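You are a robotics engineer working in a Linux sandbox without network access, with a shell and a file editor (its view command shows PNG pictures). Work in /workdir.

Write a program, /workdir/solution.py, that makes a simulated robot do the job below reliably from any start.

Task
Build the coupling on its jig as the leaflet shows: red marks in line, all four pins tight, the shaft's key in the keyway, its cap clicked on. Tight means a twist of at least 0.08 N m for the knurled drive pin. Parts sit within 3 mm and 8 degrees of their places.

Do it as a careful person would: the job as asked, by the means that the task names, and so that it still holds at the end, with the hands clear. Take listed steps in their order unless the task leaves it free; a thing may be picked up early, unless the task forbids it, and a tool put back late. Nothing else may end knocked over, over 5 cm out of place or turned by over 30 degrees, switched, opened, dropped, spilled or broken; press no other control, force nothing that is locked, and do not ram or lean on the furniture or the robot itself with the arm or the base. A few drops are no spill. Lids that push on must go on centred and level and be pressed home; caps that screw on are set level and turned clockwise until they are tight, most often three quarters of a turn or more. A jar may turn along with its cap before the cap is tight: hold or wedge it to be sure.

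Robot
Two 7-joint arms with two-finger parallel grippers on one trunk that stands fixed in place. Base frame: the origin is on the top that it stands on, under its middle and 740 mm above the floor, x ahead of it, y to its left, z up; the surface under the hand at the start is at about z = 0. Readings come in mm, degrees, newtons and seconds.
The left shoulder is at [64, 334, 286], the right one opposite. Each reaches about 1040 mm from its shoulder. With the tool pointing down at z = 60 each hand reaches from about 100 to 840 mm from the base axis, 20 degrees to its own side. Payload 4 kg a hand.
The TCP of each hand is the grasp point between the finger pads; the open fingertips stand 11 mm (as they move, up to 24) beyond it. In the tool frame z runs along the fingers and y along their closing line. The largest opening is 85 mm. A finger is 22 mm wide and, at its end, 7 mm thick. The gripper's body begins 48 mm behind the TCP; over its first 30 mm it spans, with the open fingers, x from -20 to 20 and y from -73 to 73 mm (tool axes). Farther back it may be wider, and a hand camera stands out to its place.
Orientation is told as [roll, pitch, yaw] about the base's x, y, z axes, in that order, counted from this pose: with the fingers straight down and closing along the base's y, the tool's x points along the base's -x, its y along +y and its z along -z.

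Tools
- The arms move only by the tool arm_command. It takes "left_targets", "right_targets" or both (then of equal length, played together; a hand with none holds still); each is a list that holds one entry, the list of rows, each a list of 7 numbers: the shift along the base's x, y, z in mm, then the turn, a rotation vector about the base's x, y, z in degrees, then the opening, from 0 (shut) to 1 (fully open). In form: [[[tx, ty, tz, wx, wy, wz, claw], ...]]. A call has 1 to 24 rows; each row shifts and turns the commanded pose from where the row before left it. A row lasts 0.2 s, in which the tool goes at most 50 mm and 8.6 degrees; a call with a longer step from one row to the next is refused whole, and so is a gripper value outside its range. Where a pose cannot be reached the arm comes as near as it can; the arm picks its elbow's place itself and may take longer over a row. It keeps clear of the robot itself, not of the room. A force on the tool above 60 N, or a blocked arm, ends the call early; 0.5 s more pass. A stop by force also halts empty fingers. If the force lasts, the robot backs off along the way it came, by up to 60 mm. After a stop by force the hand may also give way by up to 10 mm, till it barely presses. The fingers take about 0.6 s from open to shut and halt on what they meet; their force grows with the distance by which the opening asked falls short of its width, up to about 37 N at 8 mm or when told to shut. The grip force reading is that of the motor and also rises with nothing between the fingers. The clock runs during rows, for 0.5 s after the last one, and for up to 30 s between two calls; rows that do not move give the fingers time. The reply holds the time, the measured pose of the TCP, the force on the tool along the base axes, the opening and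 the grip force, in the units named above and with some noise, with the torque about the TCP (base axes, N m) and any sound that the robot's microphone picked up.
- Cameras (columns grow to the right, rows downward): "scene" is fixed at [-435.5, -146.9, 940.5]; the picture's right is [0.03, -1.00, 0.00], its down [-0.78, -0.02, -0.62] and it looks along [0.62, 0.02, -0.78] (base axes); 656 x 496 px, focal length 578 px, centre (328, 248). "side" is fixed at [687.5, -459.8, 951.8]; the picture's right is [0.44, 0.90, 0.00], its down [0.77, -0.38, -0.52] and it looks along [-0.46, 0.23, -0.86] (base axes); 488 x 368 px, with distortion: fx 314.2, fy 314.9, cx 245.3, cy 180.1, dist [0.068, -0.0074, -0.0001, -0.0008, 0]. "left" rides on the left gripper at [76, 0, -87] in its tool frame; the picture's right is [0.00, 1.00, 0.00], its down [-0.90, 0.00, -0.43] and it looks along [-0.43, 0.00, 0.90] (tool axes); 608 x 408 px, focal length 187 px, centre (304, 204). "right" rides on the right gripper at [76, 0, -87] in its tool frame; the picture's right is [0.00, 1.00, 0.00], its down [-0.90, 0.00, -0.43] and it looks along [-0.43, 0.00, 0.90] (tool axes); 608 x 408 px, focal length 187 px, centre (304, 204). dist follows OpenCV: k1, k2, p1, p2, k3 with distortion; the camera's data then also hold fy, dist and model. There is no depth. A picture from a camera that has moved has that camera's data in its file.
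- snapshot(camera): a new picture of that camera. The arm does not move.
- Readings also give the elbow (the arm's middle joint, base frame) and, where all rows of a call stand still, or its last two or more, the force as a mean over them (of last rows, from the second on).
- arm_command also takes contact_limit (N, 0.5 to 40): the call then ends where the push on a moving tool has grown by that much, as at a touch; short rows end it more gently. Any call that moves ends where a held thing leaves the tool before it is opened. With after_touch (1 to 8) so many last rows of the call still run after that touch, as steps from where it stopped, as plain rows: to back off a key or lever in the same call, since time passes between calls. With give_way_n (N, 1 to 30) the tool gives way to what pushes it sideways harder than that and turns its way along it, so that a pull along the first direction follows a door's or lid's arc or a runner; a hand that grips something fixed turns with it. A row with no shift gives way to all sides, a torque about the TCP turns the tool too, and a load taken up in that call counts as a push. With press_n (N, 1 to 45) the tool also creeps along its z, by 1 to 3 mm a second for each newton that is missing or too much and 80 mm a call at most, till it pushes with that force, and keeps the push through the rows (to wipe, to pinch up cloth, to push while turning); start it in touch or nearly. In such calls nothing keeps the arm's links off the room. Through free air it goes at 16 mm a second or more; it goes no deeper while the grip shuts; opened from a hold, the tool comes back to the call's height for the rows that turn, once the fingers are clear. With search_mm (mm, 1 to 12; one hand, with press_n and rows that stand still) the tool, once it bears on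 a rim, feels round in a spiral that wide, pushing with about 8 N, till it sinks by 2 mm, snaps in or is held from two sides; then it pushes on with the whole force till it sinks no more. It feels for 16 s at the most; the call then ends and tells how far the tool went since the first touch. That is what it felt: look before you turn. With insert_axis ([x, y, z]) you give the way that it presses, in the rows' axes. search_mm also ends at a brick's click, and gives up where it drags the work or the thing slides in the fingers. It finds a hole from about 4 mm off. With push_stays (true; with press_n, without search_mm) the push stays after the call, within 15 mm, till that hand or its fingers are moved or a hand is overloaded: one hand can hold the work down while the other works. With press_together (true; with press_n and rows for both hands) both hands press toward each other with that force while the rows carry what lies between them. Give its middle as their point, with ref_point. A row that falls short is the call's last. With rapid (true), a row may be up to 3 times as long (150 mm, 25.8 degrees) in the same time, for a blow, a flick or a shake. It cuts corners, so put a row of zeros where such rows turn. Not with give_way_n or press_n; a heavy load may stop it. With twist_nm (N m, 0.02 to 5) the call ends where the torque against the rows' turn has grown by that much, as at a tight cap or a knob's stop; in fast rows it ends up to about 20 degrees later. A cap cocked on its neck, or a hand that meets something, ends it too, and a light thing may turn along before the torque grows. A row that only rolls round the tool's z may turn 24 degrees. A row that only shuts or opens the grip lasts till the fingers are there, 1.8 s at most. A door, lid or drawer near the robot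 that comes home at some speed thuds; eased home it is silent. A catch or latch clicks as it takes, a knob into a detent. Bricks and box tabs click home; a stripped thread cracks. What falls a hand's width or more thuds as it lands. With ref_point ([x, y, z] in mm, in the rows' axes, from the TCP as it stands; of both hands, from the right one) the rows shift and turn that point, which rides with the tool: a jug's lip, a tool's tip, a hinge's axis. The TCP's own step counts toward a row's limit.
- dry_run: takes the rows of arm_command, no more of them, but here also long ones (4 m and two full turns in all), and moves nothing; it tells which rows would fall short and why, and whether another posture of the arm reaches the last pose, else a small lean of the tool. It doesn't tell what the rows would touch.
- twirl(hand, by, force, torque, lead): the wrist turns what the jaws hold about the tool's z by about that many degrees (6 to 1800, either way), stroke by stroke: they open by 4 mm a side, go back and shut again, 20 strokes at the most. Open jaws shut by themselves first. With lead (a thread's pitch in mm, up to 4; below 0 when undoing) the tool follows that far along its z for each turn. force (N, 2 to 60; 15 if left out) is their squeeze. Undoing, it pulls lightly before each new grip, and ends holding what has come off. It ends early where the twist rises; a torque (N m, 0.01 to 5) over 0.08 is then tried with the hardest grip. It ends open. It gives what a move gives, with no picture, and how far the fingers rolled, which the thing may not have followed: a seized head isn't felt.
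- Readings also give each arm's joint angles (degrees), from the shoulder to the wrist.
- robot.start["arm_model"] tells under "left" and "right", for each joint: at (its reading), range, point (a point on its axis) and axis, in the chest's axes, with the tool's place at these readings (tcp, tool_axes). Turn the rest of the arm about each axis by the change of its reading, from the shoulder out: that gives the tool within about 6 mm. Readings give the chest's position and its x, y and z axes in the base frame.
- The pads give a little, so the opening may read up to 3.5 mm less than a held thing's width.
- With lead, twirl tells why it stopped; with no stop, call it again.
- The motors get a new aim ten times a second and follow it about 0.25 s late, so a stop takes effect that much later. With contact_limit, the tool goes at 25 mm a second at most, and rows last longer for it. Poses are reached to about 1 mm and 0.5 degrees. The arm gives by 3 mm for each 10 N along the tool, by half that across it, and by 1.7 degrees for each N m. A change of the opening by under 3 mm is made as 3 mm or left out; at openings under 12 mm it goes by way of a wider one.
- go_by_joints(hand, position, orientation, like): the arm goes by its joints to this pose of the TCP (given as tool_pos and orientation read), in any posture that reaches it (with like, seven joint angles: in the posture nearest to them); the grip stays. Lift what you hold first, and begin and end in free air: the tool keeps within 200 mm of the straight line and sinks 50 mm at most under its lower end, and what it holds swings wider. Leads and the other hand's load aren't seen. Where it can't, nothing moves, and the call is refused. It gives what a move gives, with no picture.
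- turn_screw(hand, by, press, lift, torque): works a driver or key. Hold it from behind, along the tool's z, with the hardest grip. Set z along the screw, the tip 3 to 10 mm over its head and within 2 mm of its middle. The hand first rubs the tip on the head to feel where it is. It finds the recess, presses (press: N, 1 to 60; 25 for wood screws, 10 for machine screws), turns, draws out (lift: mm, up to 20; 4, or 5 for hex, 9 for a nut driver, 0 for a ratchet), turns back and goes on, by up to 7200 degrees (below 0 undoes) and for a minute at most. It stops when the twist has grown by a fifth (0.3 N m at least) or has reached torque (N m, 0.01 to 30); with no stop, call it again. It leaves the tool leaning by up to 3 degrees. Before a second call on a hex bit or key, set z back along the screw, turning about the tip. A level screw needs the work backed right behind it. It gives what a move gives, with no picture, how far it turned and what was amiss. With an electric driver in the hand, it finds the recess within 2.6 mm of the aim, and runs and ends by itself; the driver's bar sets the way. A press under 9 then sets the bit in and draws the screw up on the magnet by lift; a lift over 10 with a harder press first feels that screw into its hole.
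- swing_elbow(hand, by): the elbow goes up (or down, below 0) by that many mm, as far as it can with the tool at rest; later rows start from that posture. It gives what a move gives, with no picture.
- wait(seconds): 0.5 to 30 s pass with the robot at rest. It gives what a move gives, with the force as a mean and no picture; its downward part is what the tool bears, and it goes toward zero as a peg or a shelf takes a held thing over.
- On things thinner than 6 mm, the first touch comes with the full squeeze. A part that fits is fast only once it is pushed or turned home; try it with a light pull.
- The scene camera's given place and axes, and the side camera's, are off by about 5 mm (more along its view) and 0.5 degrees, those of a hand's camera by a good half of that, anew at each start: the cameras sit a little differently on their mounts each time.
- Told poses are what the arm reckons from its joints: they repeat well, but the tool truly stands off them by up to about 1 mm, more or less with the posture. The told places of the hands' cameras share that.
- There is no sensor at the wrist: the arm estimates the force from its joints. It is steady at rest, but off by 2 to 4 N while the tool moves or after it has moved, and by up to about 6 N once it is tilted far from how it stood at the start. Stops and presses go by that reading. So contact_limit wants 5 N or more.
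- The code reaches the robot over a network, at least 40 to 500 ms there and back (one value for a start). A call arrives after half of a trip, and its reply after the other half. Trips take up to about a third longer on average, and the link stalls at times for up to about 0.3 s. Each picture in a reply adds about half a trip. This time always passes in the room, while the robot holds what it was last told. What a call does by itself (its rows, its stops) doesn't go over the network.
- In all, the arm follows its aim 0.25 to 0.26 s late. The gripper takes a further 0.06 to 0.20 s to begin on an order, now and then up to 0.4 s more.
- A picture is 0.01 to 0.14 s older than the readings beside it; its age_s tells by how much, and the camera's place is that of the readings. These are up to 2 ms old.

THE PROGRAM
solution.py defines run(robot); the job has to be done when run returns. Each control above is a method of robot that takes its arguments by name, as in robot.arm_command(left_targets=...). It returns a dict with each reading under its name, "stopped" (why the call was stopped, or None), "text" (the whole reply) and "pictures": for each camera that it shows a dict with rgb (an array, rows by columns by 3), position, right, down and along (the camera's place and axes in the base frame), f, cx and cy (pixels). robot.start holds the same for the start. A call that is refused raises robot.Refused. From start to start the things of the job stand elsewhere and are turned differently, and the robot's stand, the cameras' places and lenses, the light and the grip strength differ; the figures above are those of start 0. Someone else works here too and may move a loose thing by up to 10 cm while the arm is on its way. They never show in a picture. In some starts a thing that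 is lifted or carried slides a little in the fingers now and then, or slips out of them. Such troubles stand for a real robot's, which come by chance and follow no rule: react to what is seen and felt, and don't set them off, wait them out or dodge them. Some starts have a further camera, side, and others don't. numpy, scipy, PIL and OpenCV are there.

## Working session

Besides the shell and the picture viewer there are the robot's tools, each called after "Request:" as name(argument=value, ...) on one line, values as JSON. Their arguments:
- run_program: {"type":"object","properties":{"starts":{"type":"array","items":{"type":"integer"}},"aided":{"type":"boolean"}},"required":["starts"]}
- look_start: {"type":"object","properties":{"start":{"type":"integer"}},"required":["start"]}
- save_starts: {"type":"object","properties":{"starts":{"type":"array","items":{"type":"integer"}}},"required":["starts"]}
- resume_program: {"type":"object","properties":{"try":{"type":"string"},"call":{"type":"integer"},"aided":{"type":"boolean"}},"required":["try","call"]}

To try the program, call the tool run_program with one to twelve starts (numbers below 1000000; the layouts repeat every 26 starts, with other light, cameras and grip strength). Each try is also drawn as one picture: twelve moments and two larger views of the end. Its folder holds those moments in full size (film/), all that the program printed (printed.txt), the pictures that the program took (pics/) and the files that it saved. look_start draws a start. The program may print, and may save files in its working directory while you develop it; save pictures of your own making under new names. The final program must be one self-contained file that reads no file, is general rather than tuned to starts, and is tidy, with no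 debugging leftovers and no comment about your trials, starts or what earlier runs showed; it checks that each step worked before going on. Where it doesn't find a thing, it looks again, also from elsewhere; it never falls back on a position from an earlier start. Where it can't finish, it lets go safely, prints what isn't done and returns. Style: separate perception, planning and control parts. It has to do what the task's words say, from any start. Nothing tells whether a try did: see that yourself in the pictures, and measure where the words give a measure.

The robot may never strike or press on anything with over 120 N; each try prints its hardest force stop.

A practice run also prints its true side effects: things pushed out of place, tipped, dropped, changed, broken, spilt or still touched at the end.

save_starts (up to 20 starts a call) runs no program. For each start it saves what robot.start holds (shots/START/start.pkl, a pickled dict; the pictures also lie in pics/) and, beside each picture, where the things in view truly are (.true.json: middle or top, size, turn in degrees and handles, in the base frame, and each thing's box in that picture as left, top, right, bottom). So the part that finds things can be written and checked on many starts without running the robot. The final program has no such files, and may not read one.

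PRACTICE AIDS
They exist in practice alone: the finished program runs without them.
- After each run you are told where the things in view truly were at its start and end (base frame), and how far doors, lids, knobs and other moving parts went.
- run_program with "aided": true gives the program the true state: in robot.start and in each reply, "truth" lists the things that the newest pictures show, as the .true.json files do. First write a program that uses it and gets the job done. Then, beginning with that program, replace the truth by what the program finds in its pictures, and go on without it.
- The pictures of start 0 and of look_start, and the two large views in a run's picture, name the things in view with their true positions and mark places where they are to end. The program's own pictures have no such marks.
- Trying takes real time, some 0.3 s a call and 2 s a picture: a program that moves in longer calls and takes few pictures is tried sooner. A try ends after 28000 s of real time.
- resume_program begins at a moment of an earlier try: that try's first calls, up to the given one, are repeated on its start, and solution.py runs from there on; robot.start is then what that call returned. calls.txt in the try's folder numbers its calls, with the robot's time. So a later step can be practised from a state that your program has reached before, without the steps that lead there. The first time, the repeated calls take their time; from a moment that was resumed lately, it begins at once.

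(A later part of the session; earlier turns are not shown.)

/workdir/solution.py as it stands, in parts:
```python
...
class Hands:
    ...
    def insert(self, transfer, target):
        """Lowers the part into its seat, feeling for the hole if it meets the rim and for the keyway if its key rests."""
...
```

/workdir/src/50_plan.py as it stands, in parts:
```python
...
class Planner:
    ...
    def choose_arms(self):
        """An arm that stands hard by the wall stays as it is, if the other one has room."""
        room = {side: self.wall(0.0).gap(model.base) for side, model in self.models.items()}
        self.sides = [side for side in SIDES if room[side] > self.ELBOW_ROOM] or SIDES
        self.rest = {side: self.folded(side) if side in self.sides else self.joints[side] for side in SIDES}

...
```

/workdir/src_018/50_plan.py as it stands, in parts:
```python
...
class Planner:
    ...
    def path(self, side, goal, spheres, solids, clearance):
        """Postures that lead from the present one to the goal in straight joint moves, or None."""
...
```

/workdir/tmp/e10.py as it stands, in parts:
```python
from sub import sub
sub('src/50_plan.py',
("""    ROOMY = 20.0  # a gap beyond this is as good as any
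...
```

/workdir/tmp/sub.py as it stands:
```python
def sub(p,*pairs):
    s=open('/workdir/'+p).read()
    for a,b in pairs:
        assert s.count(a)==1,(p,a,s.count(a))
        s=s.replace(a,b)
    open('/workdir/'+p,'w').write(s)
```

View /workdir/tmp/o.png

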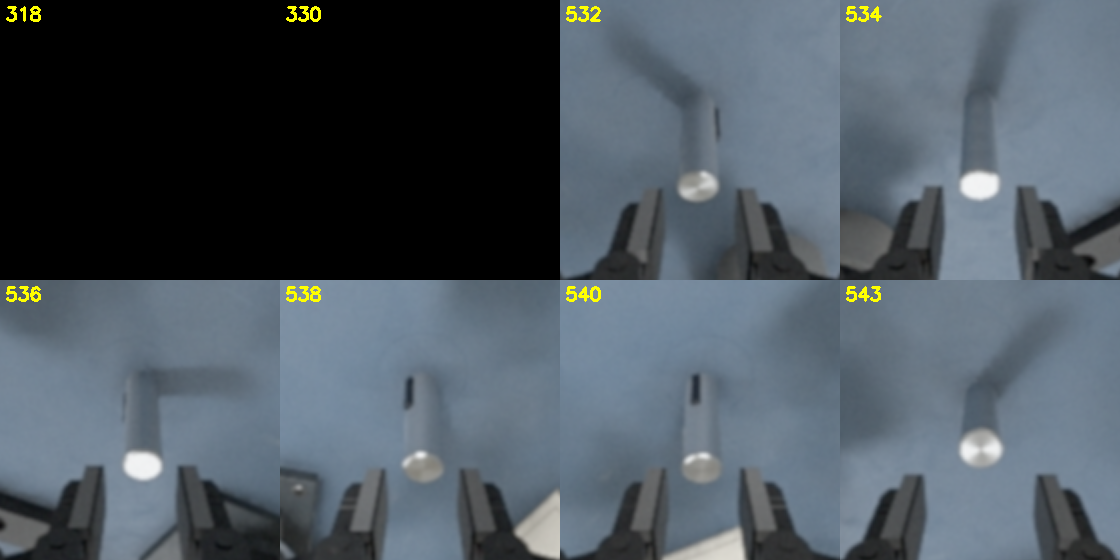

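```bash
cd /workdir && python3 - <<'E'
import sys;sys.path.insert(0,'tmp')
from sub import sub
sub('src/50_plan.py',('"""An arm that stands hard by the wall stays as it is, if the other one has room."""','"""Settles which arms work and where each waits; one that stands hard by the wall stays as it is."""'))
E
./build.sh && python3 tmp/names.py; python3 -c "import solution"; md5sum solution.py; wc solution.py; awk 'length>125' solution.py | wc -l; grep -nE "open\(|pickle|truth|imwrite|np\.load|np\.save|TODO|debug" solution.py; diff tmp/solution_050.py solution.py; cat src/00_doc.py src/10_geometry.py src/30_vision.py
```

```text
undefined {}
unused []
long []
f54371302c724b31db1eb09bc87a8828  solution.py
  2544  15674 130814 solution.py
1
658:def in_the_open(station, part):
2051:        station.parts = [part for part in found if in_the_open(station, part)]
2053:            if not in_the_open(station, part) and not self.inspect(part.kind, part.middle):
2086:        if in_the_open(station, part):
2154:                if in_the_open(station, near) and not any(overlap(near, other) for other in others):
1180a1181
>     ELBOW_ROOM = 170.0  # an arm that stands nearer to the wall cannot turn freely
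1188a1190
>         self.sides = SIDES  # the arms that have room to work
1201a1204,1206
>     def wall(self, margin):
>         return Block(self.station.jig, [(1, 0, 0, -self.station.wall)], margin)
> 
1205c1210
<         return [self.leaflet(12.0 + self.leeway), Block(station.jig, [(1, 0, 0, -station.wall)], 40.0 + self.leeway),
---
>         return [self.leaflet(12.0 + self.leeway), self.wall(40.0 + self.leeway),
1278c1283
<         rows = np.flatnonzero(((span > 245) & (span < model.upper + model.fore - 4)).all(-1))
---
>         rows = np.flatnonzero(((span > 245) & (span < model.upper + model.fore - 4)).all(-1) & (side in self.sides))
1338,1355c1343,1365
<     def choose_rest(self):
<         """For each arm a high, folded posture that it can swing to and that points away from the work."""
<         spheres, large = hand_spheres(FULL_OPENING), self.furniture() + MAST
<         for side, model in self.models.items():
<             swings = np.arange(-160, 161, 5.0)
<             joints = np.array([[[swing, lean, 0, bend, 0, 100, 0] for swing in swings]
<                                for lean, bend in self.FOLDS]) * model.signs
<             tool = model.forward(joints)
<             gap = np.minimum(self.limb_gap(side, joints, spheres, large), self.hand_gap(tool, spheres, large))
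<             blocked = np.cumsum(gap < self.ROOMY, axis=1)
<             now = np.argmin(np.abs(joints[0, :, 0] - self.joints[side][0]))
<             free = (blocked == blocked[:, now, None]) & (gap >= self.ROOMY)
<             elbow = model.links(model.frames(joints))[..., 4, 0, :]
<             intrusion = sum(np.exp(-np.linalg.norm((point - busy)[..., :2], axis=-1) / 200)
<                             for point in (tool[..., :3, 3], elbow)
<                             for busy in (self.station.jig[:3, 3], self.models[other_side(side)].base))
<             score = 10 * free + gap / 400 - intrusion - np.abs(swings - swings[now]) / 1500
<             self.rest[side] = joints[np.unravel_index(np.argmax(score), score.shape)]
---
>     def choose_arms(self):
>         """Settles which arms work and where each waits; one that stands hard by the wall stays as it is."""
>         room = {side: self.wall(0.0).gap(model.base) for side, model in self.models.items()}
>         self.sides = [side for side in SIDES if room[side] > self.ELBOW_ROOM] or SIDES
>         self.rest = {side: self.folded(side) if side in self.sides else self.joints[side] for side in SIDES}
> 
>     def folded(self, side):
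>         """A high, folded posture that the arm can swing to and that points away from the work."""
>         model, spheres, large = self.models[side], hand_spheres(FULL_OPENING), self.furniture() + MAST
>         swings = np.arange(-160, 161, 5.0)
>         joints = np.array([[[swing, lean, 0, bend, 0, 100, 0] for swing in swings]
>                            for lean, bend in self.FOLDS]) * model.signs
>         tool = model.forward(joints)
>         gap = np.minimum(self.limb_gap(side, joints, spheres, large), self.hand_gap(tool, spheres, large))
>         blocked = np.cumsum(gap < self.ROOMY, axis=1)
>         now = np.argmin(np.abs(joints[0, :, 0] - self.joints[side][0]))
>         free = (blocked == blocked[:, now, None]) & (gap >= self.ROOMY)
>         elbow = model.links(model.frames(joints))[..., 4, 0, :]
>         intrusion = sum(np.exp(-np.linalg.norm((point - busy)[..., :2], axis=-1) / 200)
>                         for point in (tool[..., :3, 3], elbow)
>                         for busy in (self.station.jig[:3, 3], self.models[other_side(side)].base))
>         score = 10 * free + gap / 400 - intrusion - np.abs(swings - swings[now]) / 1500
>         return joints[np.unravel_index(np.argmax(score), score.shape)]
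1693c1703
<         spans = np.array([np.linalg.norm(spots - model.base, axis=1) for model in planner.models.values()])
---
>         spans = np.array([np.linalg.norm(spots - planner.models[side].base, axis=1) for side in planner.sides])
1827a1838
>     CLEAR_HEIGHT = LEAFLET[2] + 70.0
1905a1917,1922
>     def rise_clear(self, side):
>         """Takes a low hand straight up, above all that stands on the bench."""
>         rise = self.CLEAR_HEIGHT - self.pose(side)[2, 3]
>         if rise > 5.0:
>             self.feel_toward(side, shifted(self.pose(side), rise * UP))
> 
1970c1987,1989
<         for least, rise in ((0.45, 40.0), (0.45, 0.0), (0.25, 0.0), (0.25, None)):
---
>         for side in SIDES:
>             arms.rise_clear(side)
>         for least, turning in ((0.45, SIDES), (0.45, SIDES), (0.25, SIDES), (0.25, ())):
1976,1977c1995
<             for side in SIDES if rise is not None else ():
<                 arms.move(side, shifted(arms.pose(side), rise * UP))
---
>             for side in turning:
2013c2031,2032
<         for side in sorted(SIDES, key=lambda s: np.linalg.norm(self.planner.models[s].base - self.station.jig[:3, 3])):
---
>         models, jig = self.planner.models, self.station.jig[:3, 3]
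>         for side in sorted(self.planner.sides, key=lambda s: np.linalg.norm(models[s].base - jig)):
2455c2474
<         self.planner.choose_rest()
---
>         self.planner.choose_arms()
"""Builds the pin and bush coupling on its jig, following the leaflet.

The cameras find the jig and the loose parts. One arm at a time then looks at a part closely, picks it up, carries it
low over the bench and feels it into its seat. A part that has moved, slipped or fallen over is searched for, set
right on the bench and fitted afresh.
"""
from contextlib import suppress
from dataclasses import dataclass, field

import cv2
import numpy as np
from scipy.ndimage import gaussian_filter1d, map_coordinates
from scipy.optimize import least_squares
from scipy.sparse.csgraph import dijkstra
from scipy.spatial.transform import Rotation

# ======================================================================================
# Geometry helpers (mm and degrees; a pose is a 4 x 4 matrix)
# ======================================================================================

UP = np.array([0.0, 0.0, 1.0])
TOOL_DOWN = np.diag([-1.0, 1.0, -1.0])
SIDES = ("left", "right")


def other_side(side):
    return SIDES[side == SIDES[0]]


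def unit(v):
    v = np.asarray(v, float)
    return v / np.maximum(np.linalg.norm(v, axis=-1, keepdims=True), 1e-9)


def wrap(angle):
    return (angle + 180.0) % 360.0 - 180.0


def ramp(values, zero, one):
    return np.clip((values - zero) / (one - zero), 0.0, 1.0)


def direction(azimuth):
    a = np.radians(azimuth)
    return np.stack([np.cos(a), np.sin(a), np.zeros_like(a)], -1)


def azimuth_of(v):
    return np.degrees(np.arctan2(v[..., 1], v[..., 0]))


def spin(axis, angle):
    """Rotation matrices about the coordinate axis with that index."""
    a = np.radians(np.asarray(angle, float))
    i, j = (axis + 1) % 3, (axis + 2) % 3
    m = np.zeros(a.shape + (3, 3))
    m[..., axis, axis] = 1.0
    m[..., i, i] = m[..., j, j] = np.cos(a)
    m[..., j, i] = np.sin(a)
    m[..., i, j] = -np.sin(a)
    return m


def make_pose(position=(0, 0, 0), axes=np.eye(3)):
    position = np.asarray(position, float)
    pose = np.zeros(np.broadcast_shapes(position.shape[:-1], axes.shape[:-2]) + (4, 4))
    pose[..., :3, :3], pose[..., :3, 3], pose[..., 3, 3] = axes, position, 1.0
    return pose


def upright(position, yaw=0.0):
    return make_pose(position, spin(2, yaw))


def tool_pose(position, heading, lean=0.0):
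    """Jaws level, the hand camera toward the heading, the fingers leaning that way too."""
    return make_pose(position, spin(2, np.asarray(heading) + 180.0) @ spin(1, lean) @ TOOL_DOWN)


def shifted(pose, shift):
    return make_pose(pose[..., :3, 3] + shift, pose[..., :3, :3])


def backed_off(pose, distance):
    return shifted(pose, -distance * pose[..., :3, 2])


def apply(pose, points):
    """Points (n x 3) in the frame of each pose, told in the frame that the poses are in."""
    return np.asarray(points, float) @ np.swapaxes(pose[..., :3, :3], -1, -2) + pose[..., None, :3, 3]


def turn_between(start, end):
    return Rotation.from_matrix(end[:3, :3] @ start[:3, :3].T).as_rotvec(degrees=True)


def circle(radius, z=0.0, count=24, centre=(0.0, 0.0)):
    return radius * direction(np.arange(count) * 360.0 / count) + [centre[0], centre[1], z]


def grid(*axes):
    return np.stack(np.meshgrid(*axes, indexing="ij"), -1).reshape(-1, len(axes)).astype(float)


# ======================================================================================
# Perception
# ======================================================================================

def sample(image, pixels):
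    pixels = np.asarray(pixels, np.float32)
    return cv2.remap(image, pixels[..., 0], pixels[..., 1], cv2.INTER_LINEAR, borderMode=cv2.BORDER_CONSTANT)


class View:
    """One picture with its camera, what the robot and the leaflet hide of it, and its colours by class."""

    FAR = 5000.0

    def __init__(self, name, picture, robot_spheres):
        self.name = name
        self.told = make_pose(picture["position"], unit([picture[k] for k in ("right", "down", "along")]).T)
        self.pose = self.told
        self.lens = np.array([[picture["f"], 0, picture["cx"] - 0.5],
                              [0, picture.get("fy", picture["f"]), picture["cy"] - 0.5], [0, 0, 1]])
        rgb = np.ascontiguousarray(picture["rgb"][..., :3])
        if "dist" in picture:
            rgb = cv2.undistort(rgb, self.lens, np.array(picture["dist"], float))
        self.rgb = cv2.GaussianBlur(rgb.astype(np.float32), (0, 0), 0.6)
        self.size = rgb.shape[1::-1]
        self.open_range = np.full(rgb.shape[:2], self.FAR, np.float32)  # how far each pixel sees before something hides it
        self.hide_spheres(robot_spheres)
        self.classes = {name: np.uint8(255.0 * share + 0.5) for name, share in self._classify().items()}

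    @property
    def visible(self):
        return self.open_range >= self.FAR

    def colour(self, name):
        """How far each pixel belongs to a colour class, from 0 to 1."""
        return self.classes[name] / np.float32(255.0)

    def project(self, points, pose=None):
        pose = self.pose if pose is None else pose
        local = (points - pose[:3, 3]) @ pose[:3, :3] @ self.lens.T
        return local[..., :2] / np.maximum(local[..., 2:], 1.0)

    def rays(self, stride):
        columns, rows = np.meshgrid(*[np.arange(0, n, stride) + (stride - 1) / 2 for n in self.size])
        pixels = np.stack([columns, rows, np.ones_like(rows)], -1)
        return unit(pixels @ np.linalg.inv(self.lens).T @ self.pose[:3, :3].T).astype(np.float32)

    def hide_spheres(self, spheres):
        toward = spheres[:, :3] - self.pose[:3, 3]
        distance = np.linalg.norm(toward, axis=1)
        radius = spheres[:, 3] + 2.0 + 0.008 * distance
        outside = distance > radius + 20.0
        edge = np.sqrt(1.0 - (radius[outside] / distance[outside]) ** 2)
        hidden = self.rays(4) @ unit(toward[outside]).T.astype(np.float32) > edge
        self._hide(np.where(hidden, np.float32(distance - radius)[outside], np.float32(self.FAR)).min(-1, initial=self.FAR))

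    def hide_block(self, block):
        slopes = self.rays(4) @ block.normals.T
        ranges = (block.offsets - block.normals @ self.pose[:3, 3]) / np.where(np.abs(slopes) < 1e-6, 1e-6, slopes)
        enter, leave = np.where(slopes < 0, ranges, 0.0).max(-1), np.where(slopes < 0, self.FAR, ranges).min(-1)
        self._hide(np.where(enter < leave, enter, self.FAR))

    def _hide(self, ranges):
        ranges = cv2.resize(np.float32(ranges), self.size, interpolation=cv2.INTER_NEAREST)
        self.open_range = np.minimum(self.open_range, cv2.erode(ranges, np.ones((3, 3))))

    def shows(self, points):
        """Whether points (n x 3 or m x n x 3) are in the picture with nothing known to hide them."""
        pixels = np.round(self.project(points))
        ranges = sample(self.open_range, pixels.reshape(-1, *pixels.shape[-2:])).reshape(pixels.shape[:-1])
        return ranges > np.linalg.norm(points - self.pose[:3, 3], axis=-1)

    def _classify(self):
        """Soft colour classes, taken relative to the blue bench so that the light drops out."""
        log = np.log(self.rgb + 6.0)
        blue, light = log[..., 2] - log[..., 0], log.mean(-1)
        likely = (light > np.log(60.0)) & (log[..., 2] - log[..., 1] > 0.06) & self.visible
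        if likely.sum() < 500:
            likely = np.ones_like(likely)
        level = np.percentile(blue[likely], 80)
        for _ in range(3):
            level = np.median(blue[likely & (np.abs(blue - level) < 0.07)])
        log = log - np.median(log[likely & (np.abs(blue - level) < 0.07)], axis=0)
        warm, red, light = log[..., 0] - log[..., 2], log[..., 0] - log[..., 1], log.mean(-1)
        bench = ramp(warm, 0.21, 0.11) * ramp(red, -0.22, -0.12) * ramp(light, -1.15, -0.85) * ramp(light, 0.6, 0.4)
        plain = (1.0 - bench) * ramp(warm, 0.85, 0.6)
        pure_red = ramp(red - 0.62 * warm, -0.03, 0.1)
        return {"bench": bench,
                "shade": ramp(light, 0.0, -1.0),
                "dark": plain * ramp(light, 0.0, -0.35),
                "pale": plain * ramp(light, -0.5, -0.15),
                "orange": ramp(warm, 0.6, 1.0) * (1.0 - pure_red),
                "red": ramp(red, 0.4, 0.7) * pure_red}


class TopView:
    """Several pictures fused into maps of a part of the bench, one for each height and colour."""

    def __init__(self, views, centre, half_size, step):
        self.views, self.step = views, step
        self.count = (2 * np.asarray(half_size, float) / step * np.ones(2)).astype(int) + 1
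        self.corner = np.asarray(centre[:2], float) - (self.count - 1) / 2 * step
        self.cells = np.dstack([*np.meshgrid(*[c + step * np.arange(n) for c, n in zip(self.corner, self.count)]),
                                np.zeros(self.count[::-1])])
        self.weights = [view.visible * cv2.resize(np.maximum(-view.rays(8)[..., 2], 0.0) ** 4, view.size)
                        for view in views]
        self.layers = {}

    def layer(self, height, colour):
        """How much each cell shows that colour ("not ..." turns it round); 0 where nothing sees it."""
        if (height, colour) not in self.layers:
            total, seen = 0.0, 1e-4
            for view, weight in zip(self.views, self.weights):
                shade = view.colour(colour.removeprefix("not "))
                shade = 1.0 - shade if colour.startswith("not ") else shade
                plane = np.array([[self.step, 0, 0], [0, self.step, 0], [*self.corner, height] - view.pose[:3, 3]])
                both = cv2.warpPerspective(np.dstack([shade * weight, weight]).astype(np.float32),
                                           view.lens @ view.pose[:3, :3].T @ plane.T, tuple(self.count),
                                           flags=cv2.INTER_LINEAR | cv2.WARP_INVERSE_MAP)
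                sharpness = (view.lens[0, 0] / max(view.pose[2, 3] - height, 60.0)) ** 2
                total, seen = total + sharpness * both[..., 0], seen + sharpness * both[..., 1]
            self.layers[height, colour] = (total / seen).astype(np.float32)
        return self.layers[height, colour]

    def match(self, pattern, yaws=(0.0,)):
        """Best score and yaw in each cell for a pattern: groups of (points, colour, weight)."""
        pad = int(max(np.linalg.norm(points[:, :2], axis=1).max() for points, _, _ in pattern) / self.step) + 2
        padded = {(z, colour): np.pad(self.layer(z, colour), pad)
                  for points, colour, _ in pattern for z in set(points[:, 2])}
        columns, rows = self.count
        best, best_yaw = np.zeros((rows, columns), np.float32), np.zeros((rows, columns))
        for yaw in yaws:
            score = np.ones((rows, columns), np.float32)
            for points, colour, weight in pattern:
                offsets = np.round((points @ spin(2, yaw).T)[:, :2] / self.step).astype(int) + pad
                share = sum(padded[z, colour][j:j + rows, i:i + columns] for (i, j), z in zip(offsets, points[:, 2]))
                score *= (share / len(points)) ** weight
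            best_yaw[score > best] = yaw
            best = np.maximum(best, score)
        return best, best_yaw

    def peak(self, score, yaw):
        """The best cell of a match, as (score, place, yaw)."""
        smooth = cv2.GaussianBlur(score, (0, 0), 1.0)
        index = np.unravel_index(np.argmax((smooth + score) * (score > 0)), score.shape)
        return float(score[index]), self.cells[index].copy(), float(yaw[index])


def search(views, pattern, centre, half_size, steps):
    """Coarse to fine search for one turnable thing; steps are (mm, degrees). Gives score and pose."""
    yaw, spread = 0.0, 180.0
    for step, yaw_step in steps:
        top = TopView(views, centre, half_size, step)
        score, centre, yaw = top.peak(*top.match(pattern, yaw + np.arange(-spread, spread, yaw_step)))
        half_size, spread = 3 * step + max(np.abs(p[:, :2]).max() for p, _, _ in pattern), 1.5 * yaw_step
    return score, upright(centre, yaw)


def box_top(box, inset):
    x, y, length, width, height = box
    return grid(x + np.array([-1, 1]) * (length / 2 - inset), y + np.linspace(-1, 1, 6) * (width / 2 - inset), [height])


def box_surroundings(box, distance):
    x, y, length, width, _ = box
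    ends = grid([x], y + np.array([-1, 1]) * (width / 2 + distance), [0])
    return np.vstack([ends, grid(x + np.array([-1, 1]) * (length / 2 + distance),
                                 y + np.linspace(-0.5, 0.5, 4) * width, [0])])


def find_jig(views):
    """The fixed flange on its dark plate between the two racks."""
    pattern = [(np.vstack([circle(53, JIG_TOP, 16), circle(23, JIG_TOP, 6)]), "pale", 1.0),
               (circle(72, JIG_TOP, 16), "not pale", 1.0),
               (box_top(JIG_PLATE, 8), "not bench", 0.5),
               (np.vstack([box_top(rack, 8) for rack in RACKS]), "dark", 1.0),
               (np.vstack([box_surroundings(box, 14) for box in (JIG_PLATE, *RACKS)]), "bench", 1.0)]
    return search(views, pattern, (300, 0), (650, 800), [(8, 4), (2, 1)])


def leaflet_face(across, rise):
    points = grid([0], across, rise)
    points[:, 0] = LEAFLET[1] / 2 - points[:, 2] * np.tan(np.radians(LEAFLET_LEAN))
    return points


def find_leaflet(views, jig):
    """The white card that leans back from the jig."""
    half, depth = LEAFLET[0] / 2, LEAFLET[1]
    across = np.linspace(8 - half, half - 8, 9)
    pattern = [(leaflet_face(across, [8]), "pale", 1.0),
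               (leaflet_face([8 - half, half - 8], [8, 40, 80, 130]), "pale", 1.0),
               (leaflet_face(across, [130, 250]), "pale", 0.5),
               (grid([depth / 2 + 10], across, [0]), "bench", 1.0),
               (leaflet_face([-10 - half, half + 10], [0, 8, 40]), "bench", 1.0)]
    return search(views, pattern, apply(jig, [(-280, 0, 0)])[0], 560, [(6, 3), (2, 1)])


def find_back_wall(views, jig):
    """How far behind the jig the bench ends."""
    top = TopView(views, apply(jig, [(-300, 0, 0)])[0], 800, 6)
    behind = -(top.cells - jig[:3, 3]) @ jig[:3, 0]
    beside = np.abs((top.cells - jig[:3, 3]) @ jig[:3, 1])
    cells = behind[(top.layer(0.0, "bench") > 0.4) & (beside < 600) & (behind > 0)]
    counts, edges = np.histogram(cells, np.arange(0, 900, 12))
    return float(edges[np.argmax(counts < 8)])
```

Request:
run_program(starts=[123,120,121,124,125,126])

```text
start 123: the program ran to its end; ended at 1947 s after 597 calls; force stops 0; side effects: none; picture: runs/056_start123/film.png
truly, at the start (base frame, mm): buffer bush middle [606.0, -75.0, 12.0], turned -102.0 degrees; buffer bush middle [453.0, -291.0, 12.0], turned -171.0 degrees; buffer bush middle [766.0, -142.0, 12.0], turned -137.0 degrees; buffer bush middle [413.0, -3.0, 12.0], turned 58.0 degrees; centring spigot middle [471.0, -110.0, 17.0], turned 88.0 degrees; bronze spacer middle [293.0, -206.0, 5.0], turned 5.0 degrees; coupling flange middle [11.0, -166.0, 15.0], turned 12.0 degrees; keyed shaft middle [192.0, 18.0, 38.0], turned -25.0 degrees; shaft cap middle [460.0, -215.0, 9.0], turned 142.0 degrees; knurled drive pin middle [622.0, -290.0, 9.0], turned 10.0 degrees; knurled drive pin middle [512.0, 36.0, 9.0], turned 153.0 degrees; knurled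 drive pin middle [528.0, -30.0, 9.0], turned 13.0 degrees; knurled drive pin middle [718.0, 5.0, 9.0], turned 24.0 degrees; leaflet middle [484.0, 208.0, 133.0], turned -10.0 degrees
truly, at the end (base frame, mm): buffer bush middle [338.0, -69.0, 58.0], turned 15.0 degrees; buffer bush middle [401.0, -68.0, 58.0], turned -105.0 degrees; buffer bush middle [339.0, -131.0, 58.0], turned -13.0 degrees; buffer bush middle [401.0, -131.0, 58.0], turned 45.0 degrees; centring spigot middle [370.0, -100.0, 63.0], turned 74.0 degrees; bronze spacer middle [370.0, -100.0, 67.0], turned 21.0 degrees; coupling flange middle [370.0, -100.0, 87.0], turned 1.0 degrees; keyed shaft middle [370.0, -102.0, 118.0], turned 1.0 degrees; shaft cap middle [370.0, -100.0, 150.0], turned -173.0 degrees; knurled drive pin middle [401.0, -131.0, 80.0], turned -4.0 degrees; knurled drive pin middle [338.0, -69.0, 80.0], turned 118.0 degrees; knurled drive pin middle [339.0, -131.0, 80.0], turned -96.0 degrees; knurled drive pin middle [401.0, -68.0, 80.0], turned 133.0 degrees; leaflet middle [484.0, 208.0, 133.0], turned -10.0 degrees
The coupling is built.

start 120: the program ran to its end; ended at 2088 s after 601 calls; force stops 0; side effects: none; picture: runs/056_start120/film.png
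truly, at the start (base frame, mm): buffer bush middle [493.0, -384.0, 12.0], turned -141.0 degrees; buffer bush middle [285.0, -353.0, 12.0], turned -150.0 degrees; buffer bush middle [582.0, -344.0, 12.0], turned -44.0 degrees; buffer bush middle [425.0, -227.0, 12.0], turned 25.0 degrees; centring spigot middle [48.0, -117.0, 17.0], turned 17.0 degrees; bronze spacer middle [313.0, -128.0, 5.0], turned 120.0 degrees; coupling flange middle [191.0, 74.0, 15.0], turned -77.0 degrees; keyed shaft middle [231.0, -144.0, 38.0], turned 179.0 degrees; shaft cap middle [181.0, -280.0, 9.0], turned -3.0 degrees; knurled drive pin middle [570.0, -415.0, 9.0], turned 99.0 degrees; knurled drive pin middle [456.0, -354.0, 9.0], turned 33.0 degrees; knurled drive pin middle [548.0, -529.0, 9.0], turned 88.0 degrees; knurled drive pin middle [426.0, -297.0, 9.0], turned -145.0 degrees; leaflet middle [626.0, -119.0, 133.0], turned -51.0 degrees
truly, at the end (base frame, mm): buffer bush middle [377.0, -261.0, 58.0], turned -90.0 degrees; buffer bush middle [289.0, -262.0, 58.0], turned 149.0 degrees; buffer bush middle [332.0, -217.0, 58.0], turned 60.0 degrees; buffer bush middle [333.0, -306.0, 58.0], turned 31.0 degrees; centring spigot middle [333.0, -262.0, 63.0], turned 64.0 degrees; bronze spacer middle [332.0, -262.0, 67.0], turned 121.0 degrees; coupling flange middle [333.0, -262.0, 87.0], turned -45.0 degrees; keyed shaft middle [332.0, -263.0, 118.0], turned -44.0 degrees; shaft cap middle [333.0, -262.0, 150.0], turned -19.0 degrees; knurled drive pin middle [377.0, -261.0, 80.0], turned -41.0 degrees; knurled drive pin middle [332.0, -218.0, 80.0], turned 90.0 degrees; knurled drive pin middle [333.0, -306.0, 80.0], turned -75.0 degrees; knurled drive pin middle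 [289.0, -262.0, 80.0], turned 102.0 degrees; buffer box middle [290.0, 346.0, 26.0], turned -37.0 degrees
The coupling is built.

start 121: the program ran to its end; ended at 2466 s after 676 calls; force stops 0; side effects: none; picture: runs/056_start121/film.png
truly, at the start (base frame, mm): buffer bush middle [337.0, 54.0, 12.0], turned 156.0 degrees; buffer bush middle [200.0, 249.0, 12.0], turned -93.0 degrees; buffer bush middle [295.0, -159.0, 12.0], turned -61.0 degrees; buffer bush middle [269.0, -109.0, 12.0], turned 51.0 degrees; centring spigot middle [-4.0, 113.0, 17.0], turned 136.0 degrees; bronze spacer middle [296.0, 300.0, 5.0], turned -149.0 degrees; coupling flange middle [398.0, 472.0, 15.0], turned -27.0 degrees; keyed shaft middle [290.0, 206.0, 38.0], turned 16.0 degrees; shaft cap middle [57.0, 71.0, 9.0], turned -49.0 degrees; knurled drive pin middle [80.0, -139.0, 9.0], turned 126.0 degrees; knurled drive pin middle [122.0, 142.0, 13.0], turned -176.0 degrees; knurled drive pin middle [239.0, -186.0, 9.0], turned -124.0 degrees; knurled drive pin middle [234.0, -275.0, 9.0], turned -5.0 degrees; leaflet middle [491.0, 141.0, 133.0], turned -85.0 degrees; coupling carton middle [590.0, -390.0, 65.0], turned -93.0 degrees
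truly, at the end (base frame, mm): buffer bush middle [169.0, 99.0, 58.0], turned 135.0 degrees; buffer bush middle [231.0, 100.0, 58.0], turned -45.0 degrees; buffer bush middle [168.0, 161.0, 58.0], turned -16.0 degrees; buffer bush middle [231.0, 162.0, 58.0], turned 45.0 degrees; centring spigot middle [200.0, 130.0, 63.0], turned 49.0 degrees; bronze spacer middle [200.0, 130.0, 67.0], turned -77.0 degrees; coupling flange middle [200.0, 131.0, 87.0], turned -89.0 degrees; keyed shaft middle [198.0, 131.0, 118.0], turned -88.0 degrees; shaft cap middle [200.0, 131.0, 150.0], turned -124.0 degrees; knurled drive pin middle [168.0, 161.0, 80.0], turned -145.0 degrees; knurled drive pin middle [231.0, 100.0, 80.0], turned -56.0 degrees; knurled drive pin middle [169.0, 99.0, 80.0], turned -88.0 degrees; knurled drive pin middle [231.0, 162.0, 80.0], turned -25.0 degrees
The coupling is built.

start 124: the program ran to its end; ended at 2528 s after 797 calls; force stops 0; side effects: none; picture: runs/056_start124/film.png
truly, at the start (base frame, mm): buffer bush middle [361.0, 39.0, 12.0], turned 14.0 degrees; buffer bush middle [324.0, 107.0, 12.0], turned -85.0 degrees; buffer bush middle [370.0, 182.0, 12.0], turned 15.0 degrees; buffer bush middle [210.0, -295.0, 12.0], turned 19.0 degrees; centring spigot middle [308.0, 306.0, 17.0], turned -163.0 degrees; bronze spacer middle [118.0, 213.0, 5.0], turned -74.0 degrees; coupling flange middle [200.0, 497.0, 15.0], turned -177.0 degrees; keyed shaft middle [119.0, 382.0, 38.0], turned -115.0 degrees; shaft cap middle [283.0, 213.0, 9.0], turned 109.0 degrees; knurled drive pin middle [287.0, -339.0, 9.0], turned -118.0 degrees; knurled drive pin middle [232.0, -224.0, 9.0], turned 38.0 degrees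; knurled drive pin middle [143.0, -189.0, 9.0], turned 134.0 degrees; knurled drive pin middle [135.0, 31.0, 9.0], turned 163.0 degrees; leaflet middle [555.0, 4.0, 133.0], turned -95.0 degrees
truly, at the end (base frame, mm): buffer bush middle [219.0, 49.0, 58.0], turned 16.0 degrees; buffer bush middle [219.0, 111.0, 58.0], turned 44.0 degrees; centring spigot middle [250.0, 80.0, 63.0], turned -74.0 degrees; coupling flange middle [250.0, 80.0, 87.0], turned -90.0 degrees; keyed shaft middle [249.0, 80.0, 118.0], turned -89.0 degrees; shaft cap middle [250.0, 80.0, 150.0], turned 81.0 degrees; knurled drive pin middle [219.0, 49.0, 80.0], turned -103.0 degrees; knurled drive pin middle [281.0, 112.0, 80.0], turned -27.0 degrees; knurled drive pin middle [219.0, 111.0, 80.0], turned 108.0 degrees; knurled drive pin middle [282.0, 49.0, 80.0], turned -109.0 degrees
put in pin 4: the right arm was stopped on its way: stopped (right hand): the held thing left the tool; the commanded pose is now the measured one
The pin was found again.
put in pin 4: the left arm was stopped on its way: stopped (left hand): the held thing left the tool; the commanded pose is now the measured one
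The pin was found again.
The coupling is built.

start 125: the program ran to its end; ended at 2911 s after 890 calls; force stops 0; side effects: none; picture: runs/056_start125/film.png
truly, at the start (base frame, mm): buffer bush middle [231.0, -121.0, 12.0], turned 102.0 degrees; buffer bush middle [366.0, -230.0, 12.0], turned 142.0 degrees; buffer bush middle [426.0, -361.0, 12.0], turned -33.0 degrees; buffer bush middle [477.0, -477.0, 12.0], turned 73.0 degrees; centring spigot middle [19.0, -194.0, 17.0], turned 137.0 degrees; bronze spacer middle [141.0, -426.0, 5.0], turned 175.0 degrees; coupling flange middle [71.0, 153.0, 15.0], turned -118.0 degrees; keyed shaft middle [209.0, -78.0, 38.0], turned -137.0 degrees; shaft cap middle [-29.0, -174.0, 9.0], turned 174.0 degrees; knurled drive pin middle [226.0, -506.0, 9.0], turned -119.0 degrees; knurled drive pin middle [262.0, -376.0, 9.0], turned -41.0 degrees; knurled drive pin middle [556.0, -487.0, 9.0], turned -146.0 degrees; knurled drive pin middle [330.0, -541.0, 9.0], turned 119.0 degrees; leaflet middle [532.0, -85.0, 133.0], turned -36.0 degrees
truly, at the end (base frame, mm): buffer bush middle [262.0, -218.0, 58.0], turned 120.0 degrees; buffer bush middle [261.0, -306.0, 58.0], turned 150.0 degrees; buffer bush middle [306.0, -262.0, 58.0], turned 0.0 degrees; buffer bush middle [218.0, -262.0, 58.0], turned -150.0 degrees; centring spigot middle [262.0, -262.0, 63.0], turned 154.0 degrees; bronze spacer middle [262.0, -262.0, 67.0], turned 25.0 degrees; coupling flange middle [262.0, -262.0, 87.0], turned -45.0 degrees; keyed shaft middle [261.0, -263.0, 118.0], turned -45.0 degrees; shaft cap middle [262.0, -262.0, 150.0], turned -67.0 degrees; knurled drive pin middle [262.0, -218.0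, 80.0], turned 79.0 degrees; knurled drive pin middle [218.0, -262.0, 80.0], turned 88.0 degrees; knurled drive pin middle [262.0, -306.0, 80.0], turned -96.0 degrees; knurled drive pin middle [306.0, -262.0, 80.0], turned 15.0 degrees; buffer box middle [219.0, 346.0, 26.0], turned -37.0 degrees
put in bush 2: the left arm was stopped on its way: stopped (left hand): the held thing left the tool; the commanded pose is now the measured one
The bush was found again.
put on the flange, red marks in line: the right arm was stopped on its way: stopped (right hand): the held thing left the tool; the commanded pose is now the measured one
The flange was found again.
put on the flange, red marks in line: the flange slipped in the fingers
The flange was found again.
put in pin 1: the right arm was stopped on its way: stopped (right hand): the held thing left the tool; the commanded pose is now the measured one
The pin was found again.
put in the shaft, key in the keyway: the left arm was stopped on its way: stopped (left hand): the held thing left the tool; the commanded pose is now the measured one
The shaft was found again.
put in the shaft, key in the keyway: the shaft did not go in
The coupling is built.

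start 126: the program ran to its end; ended at 2668 s after 771 calls; force stops 0; side effects: none; picture: runs/056_start126/film.png
truly, at the start (base frame, mm): buffer bush middle [159.0, 39.0, 12.0], turned 16.0 degrees; buffer bush middle [117.0, 71.0, 12.0], turned 180.0 degrees; buffer bush middle [221.0, -36.0, 12.0], turned 141.0 degrees; buffer bush middle [164.0, -19.0, 12.0], turned -102.0 degrees; centring spigot middle [399.0, 420.0, 17.0], turned -9.0 degrees; bronze spacer middle [331.0, 454.0, 5.0], turned -110.0 degrees; coupling flange middle [66.0, 541.0, 15.0], turned 15.0 degrees; keyed shaft middle [25.0, 244.0, 38.0], turned -144.0 degrees; shaft cap middle [277.0, 249.0, 9.0], turned -29.0 degrees; knurled drive pin middle [160.0, -78.0, 9.0], turned 16.0 degrees; knurled drive pin middle [182.0, 273.0, 14.0], turned 86.0 degrees; knurled drive pin middle [228.0, 18.0, 9.0], turned -26.0 degrees; knurled drive pin middle [17.0, 148.0, 9.0], turned -109.0 degrees; leaflet middle [462.0, 131.0, 133.0], turned -75.0 degrees; buffer box middle [550.0, 640.0, 26.0], turned -82.0 degrees; coupling carton middle [540.0, -340.0, 65.0], turned -93.0 degrees
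truly, at the end (base frame, mm): buffer bush middle [119.0, 149.0, 58.0], turned 45.0 degrees; buffer bush middle [119.0, 211.0, 58.0], turned 105.0 degrees; buffer bush middle [181.0, 149.0, 58.0], turned 165.0 degrees; buffer bush middle [181.0, 212.0, 58.0], turned -167.0 degrees; centring spigot middle [150.0, 180.0, 63.0], turned -174.0 degrees; bronze spacer middle [150.0, 180.0, 67.0], turned 86.0 degrees; coupling flange middle [150.0, 181.0, 87.0], turned -90.0 degrees; keyed shaft middle [149.0, 181.0, 118.0], turned -89.0 degrees; shaft cap middle [150.0, 181.0, 150.0], turned -47.0 degrees; knurled drive pin middle [119.0, 212.0, 80.0], turned 143.0 degrees; knurled drive pin middle [119.0, 149.0, 80.0], turned -67.0 degrees; knurled drive pin middle [181.0, 150.0, 80.0], turned -46.0 degrees; knurled drive pin middle [181.0, 212.0, 80.0], turned 56.0 degrees
put in the shaft, key in the keyway: the shaft is not where it was
The shaft was found again.
The coupling is built.
```

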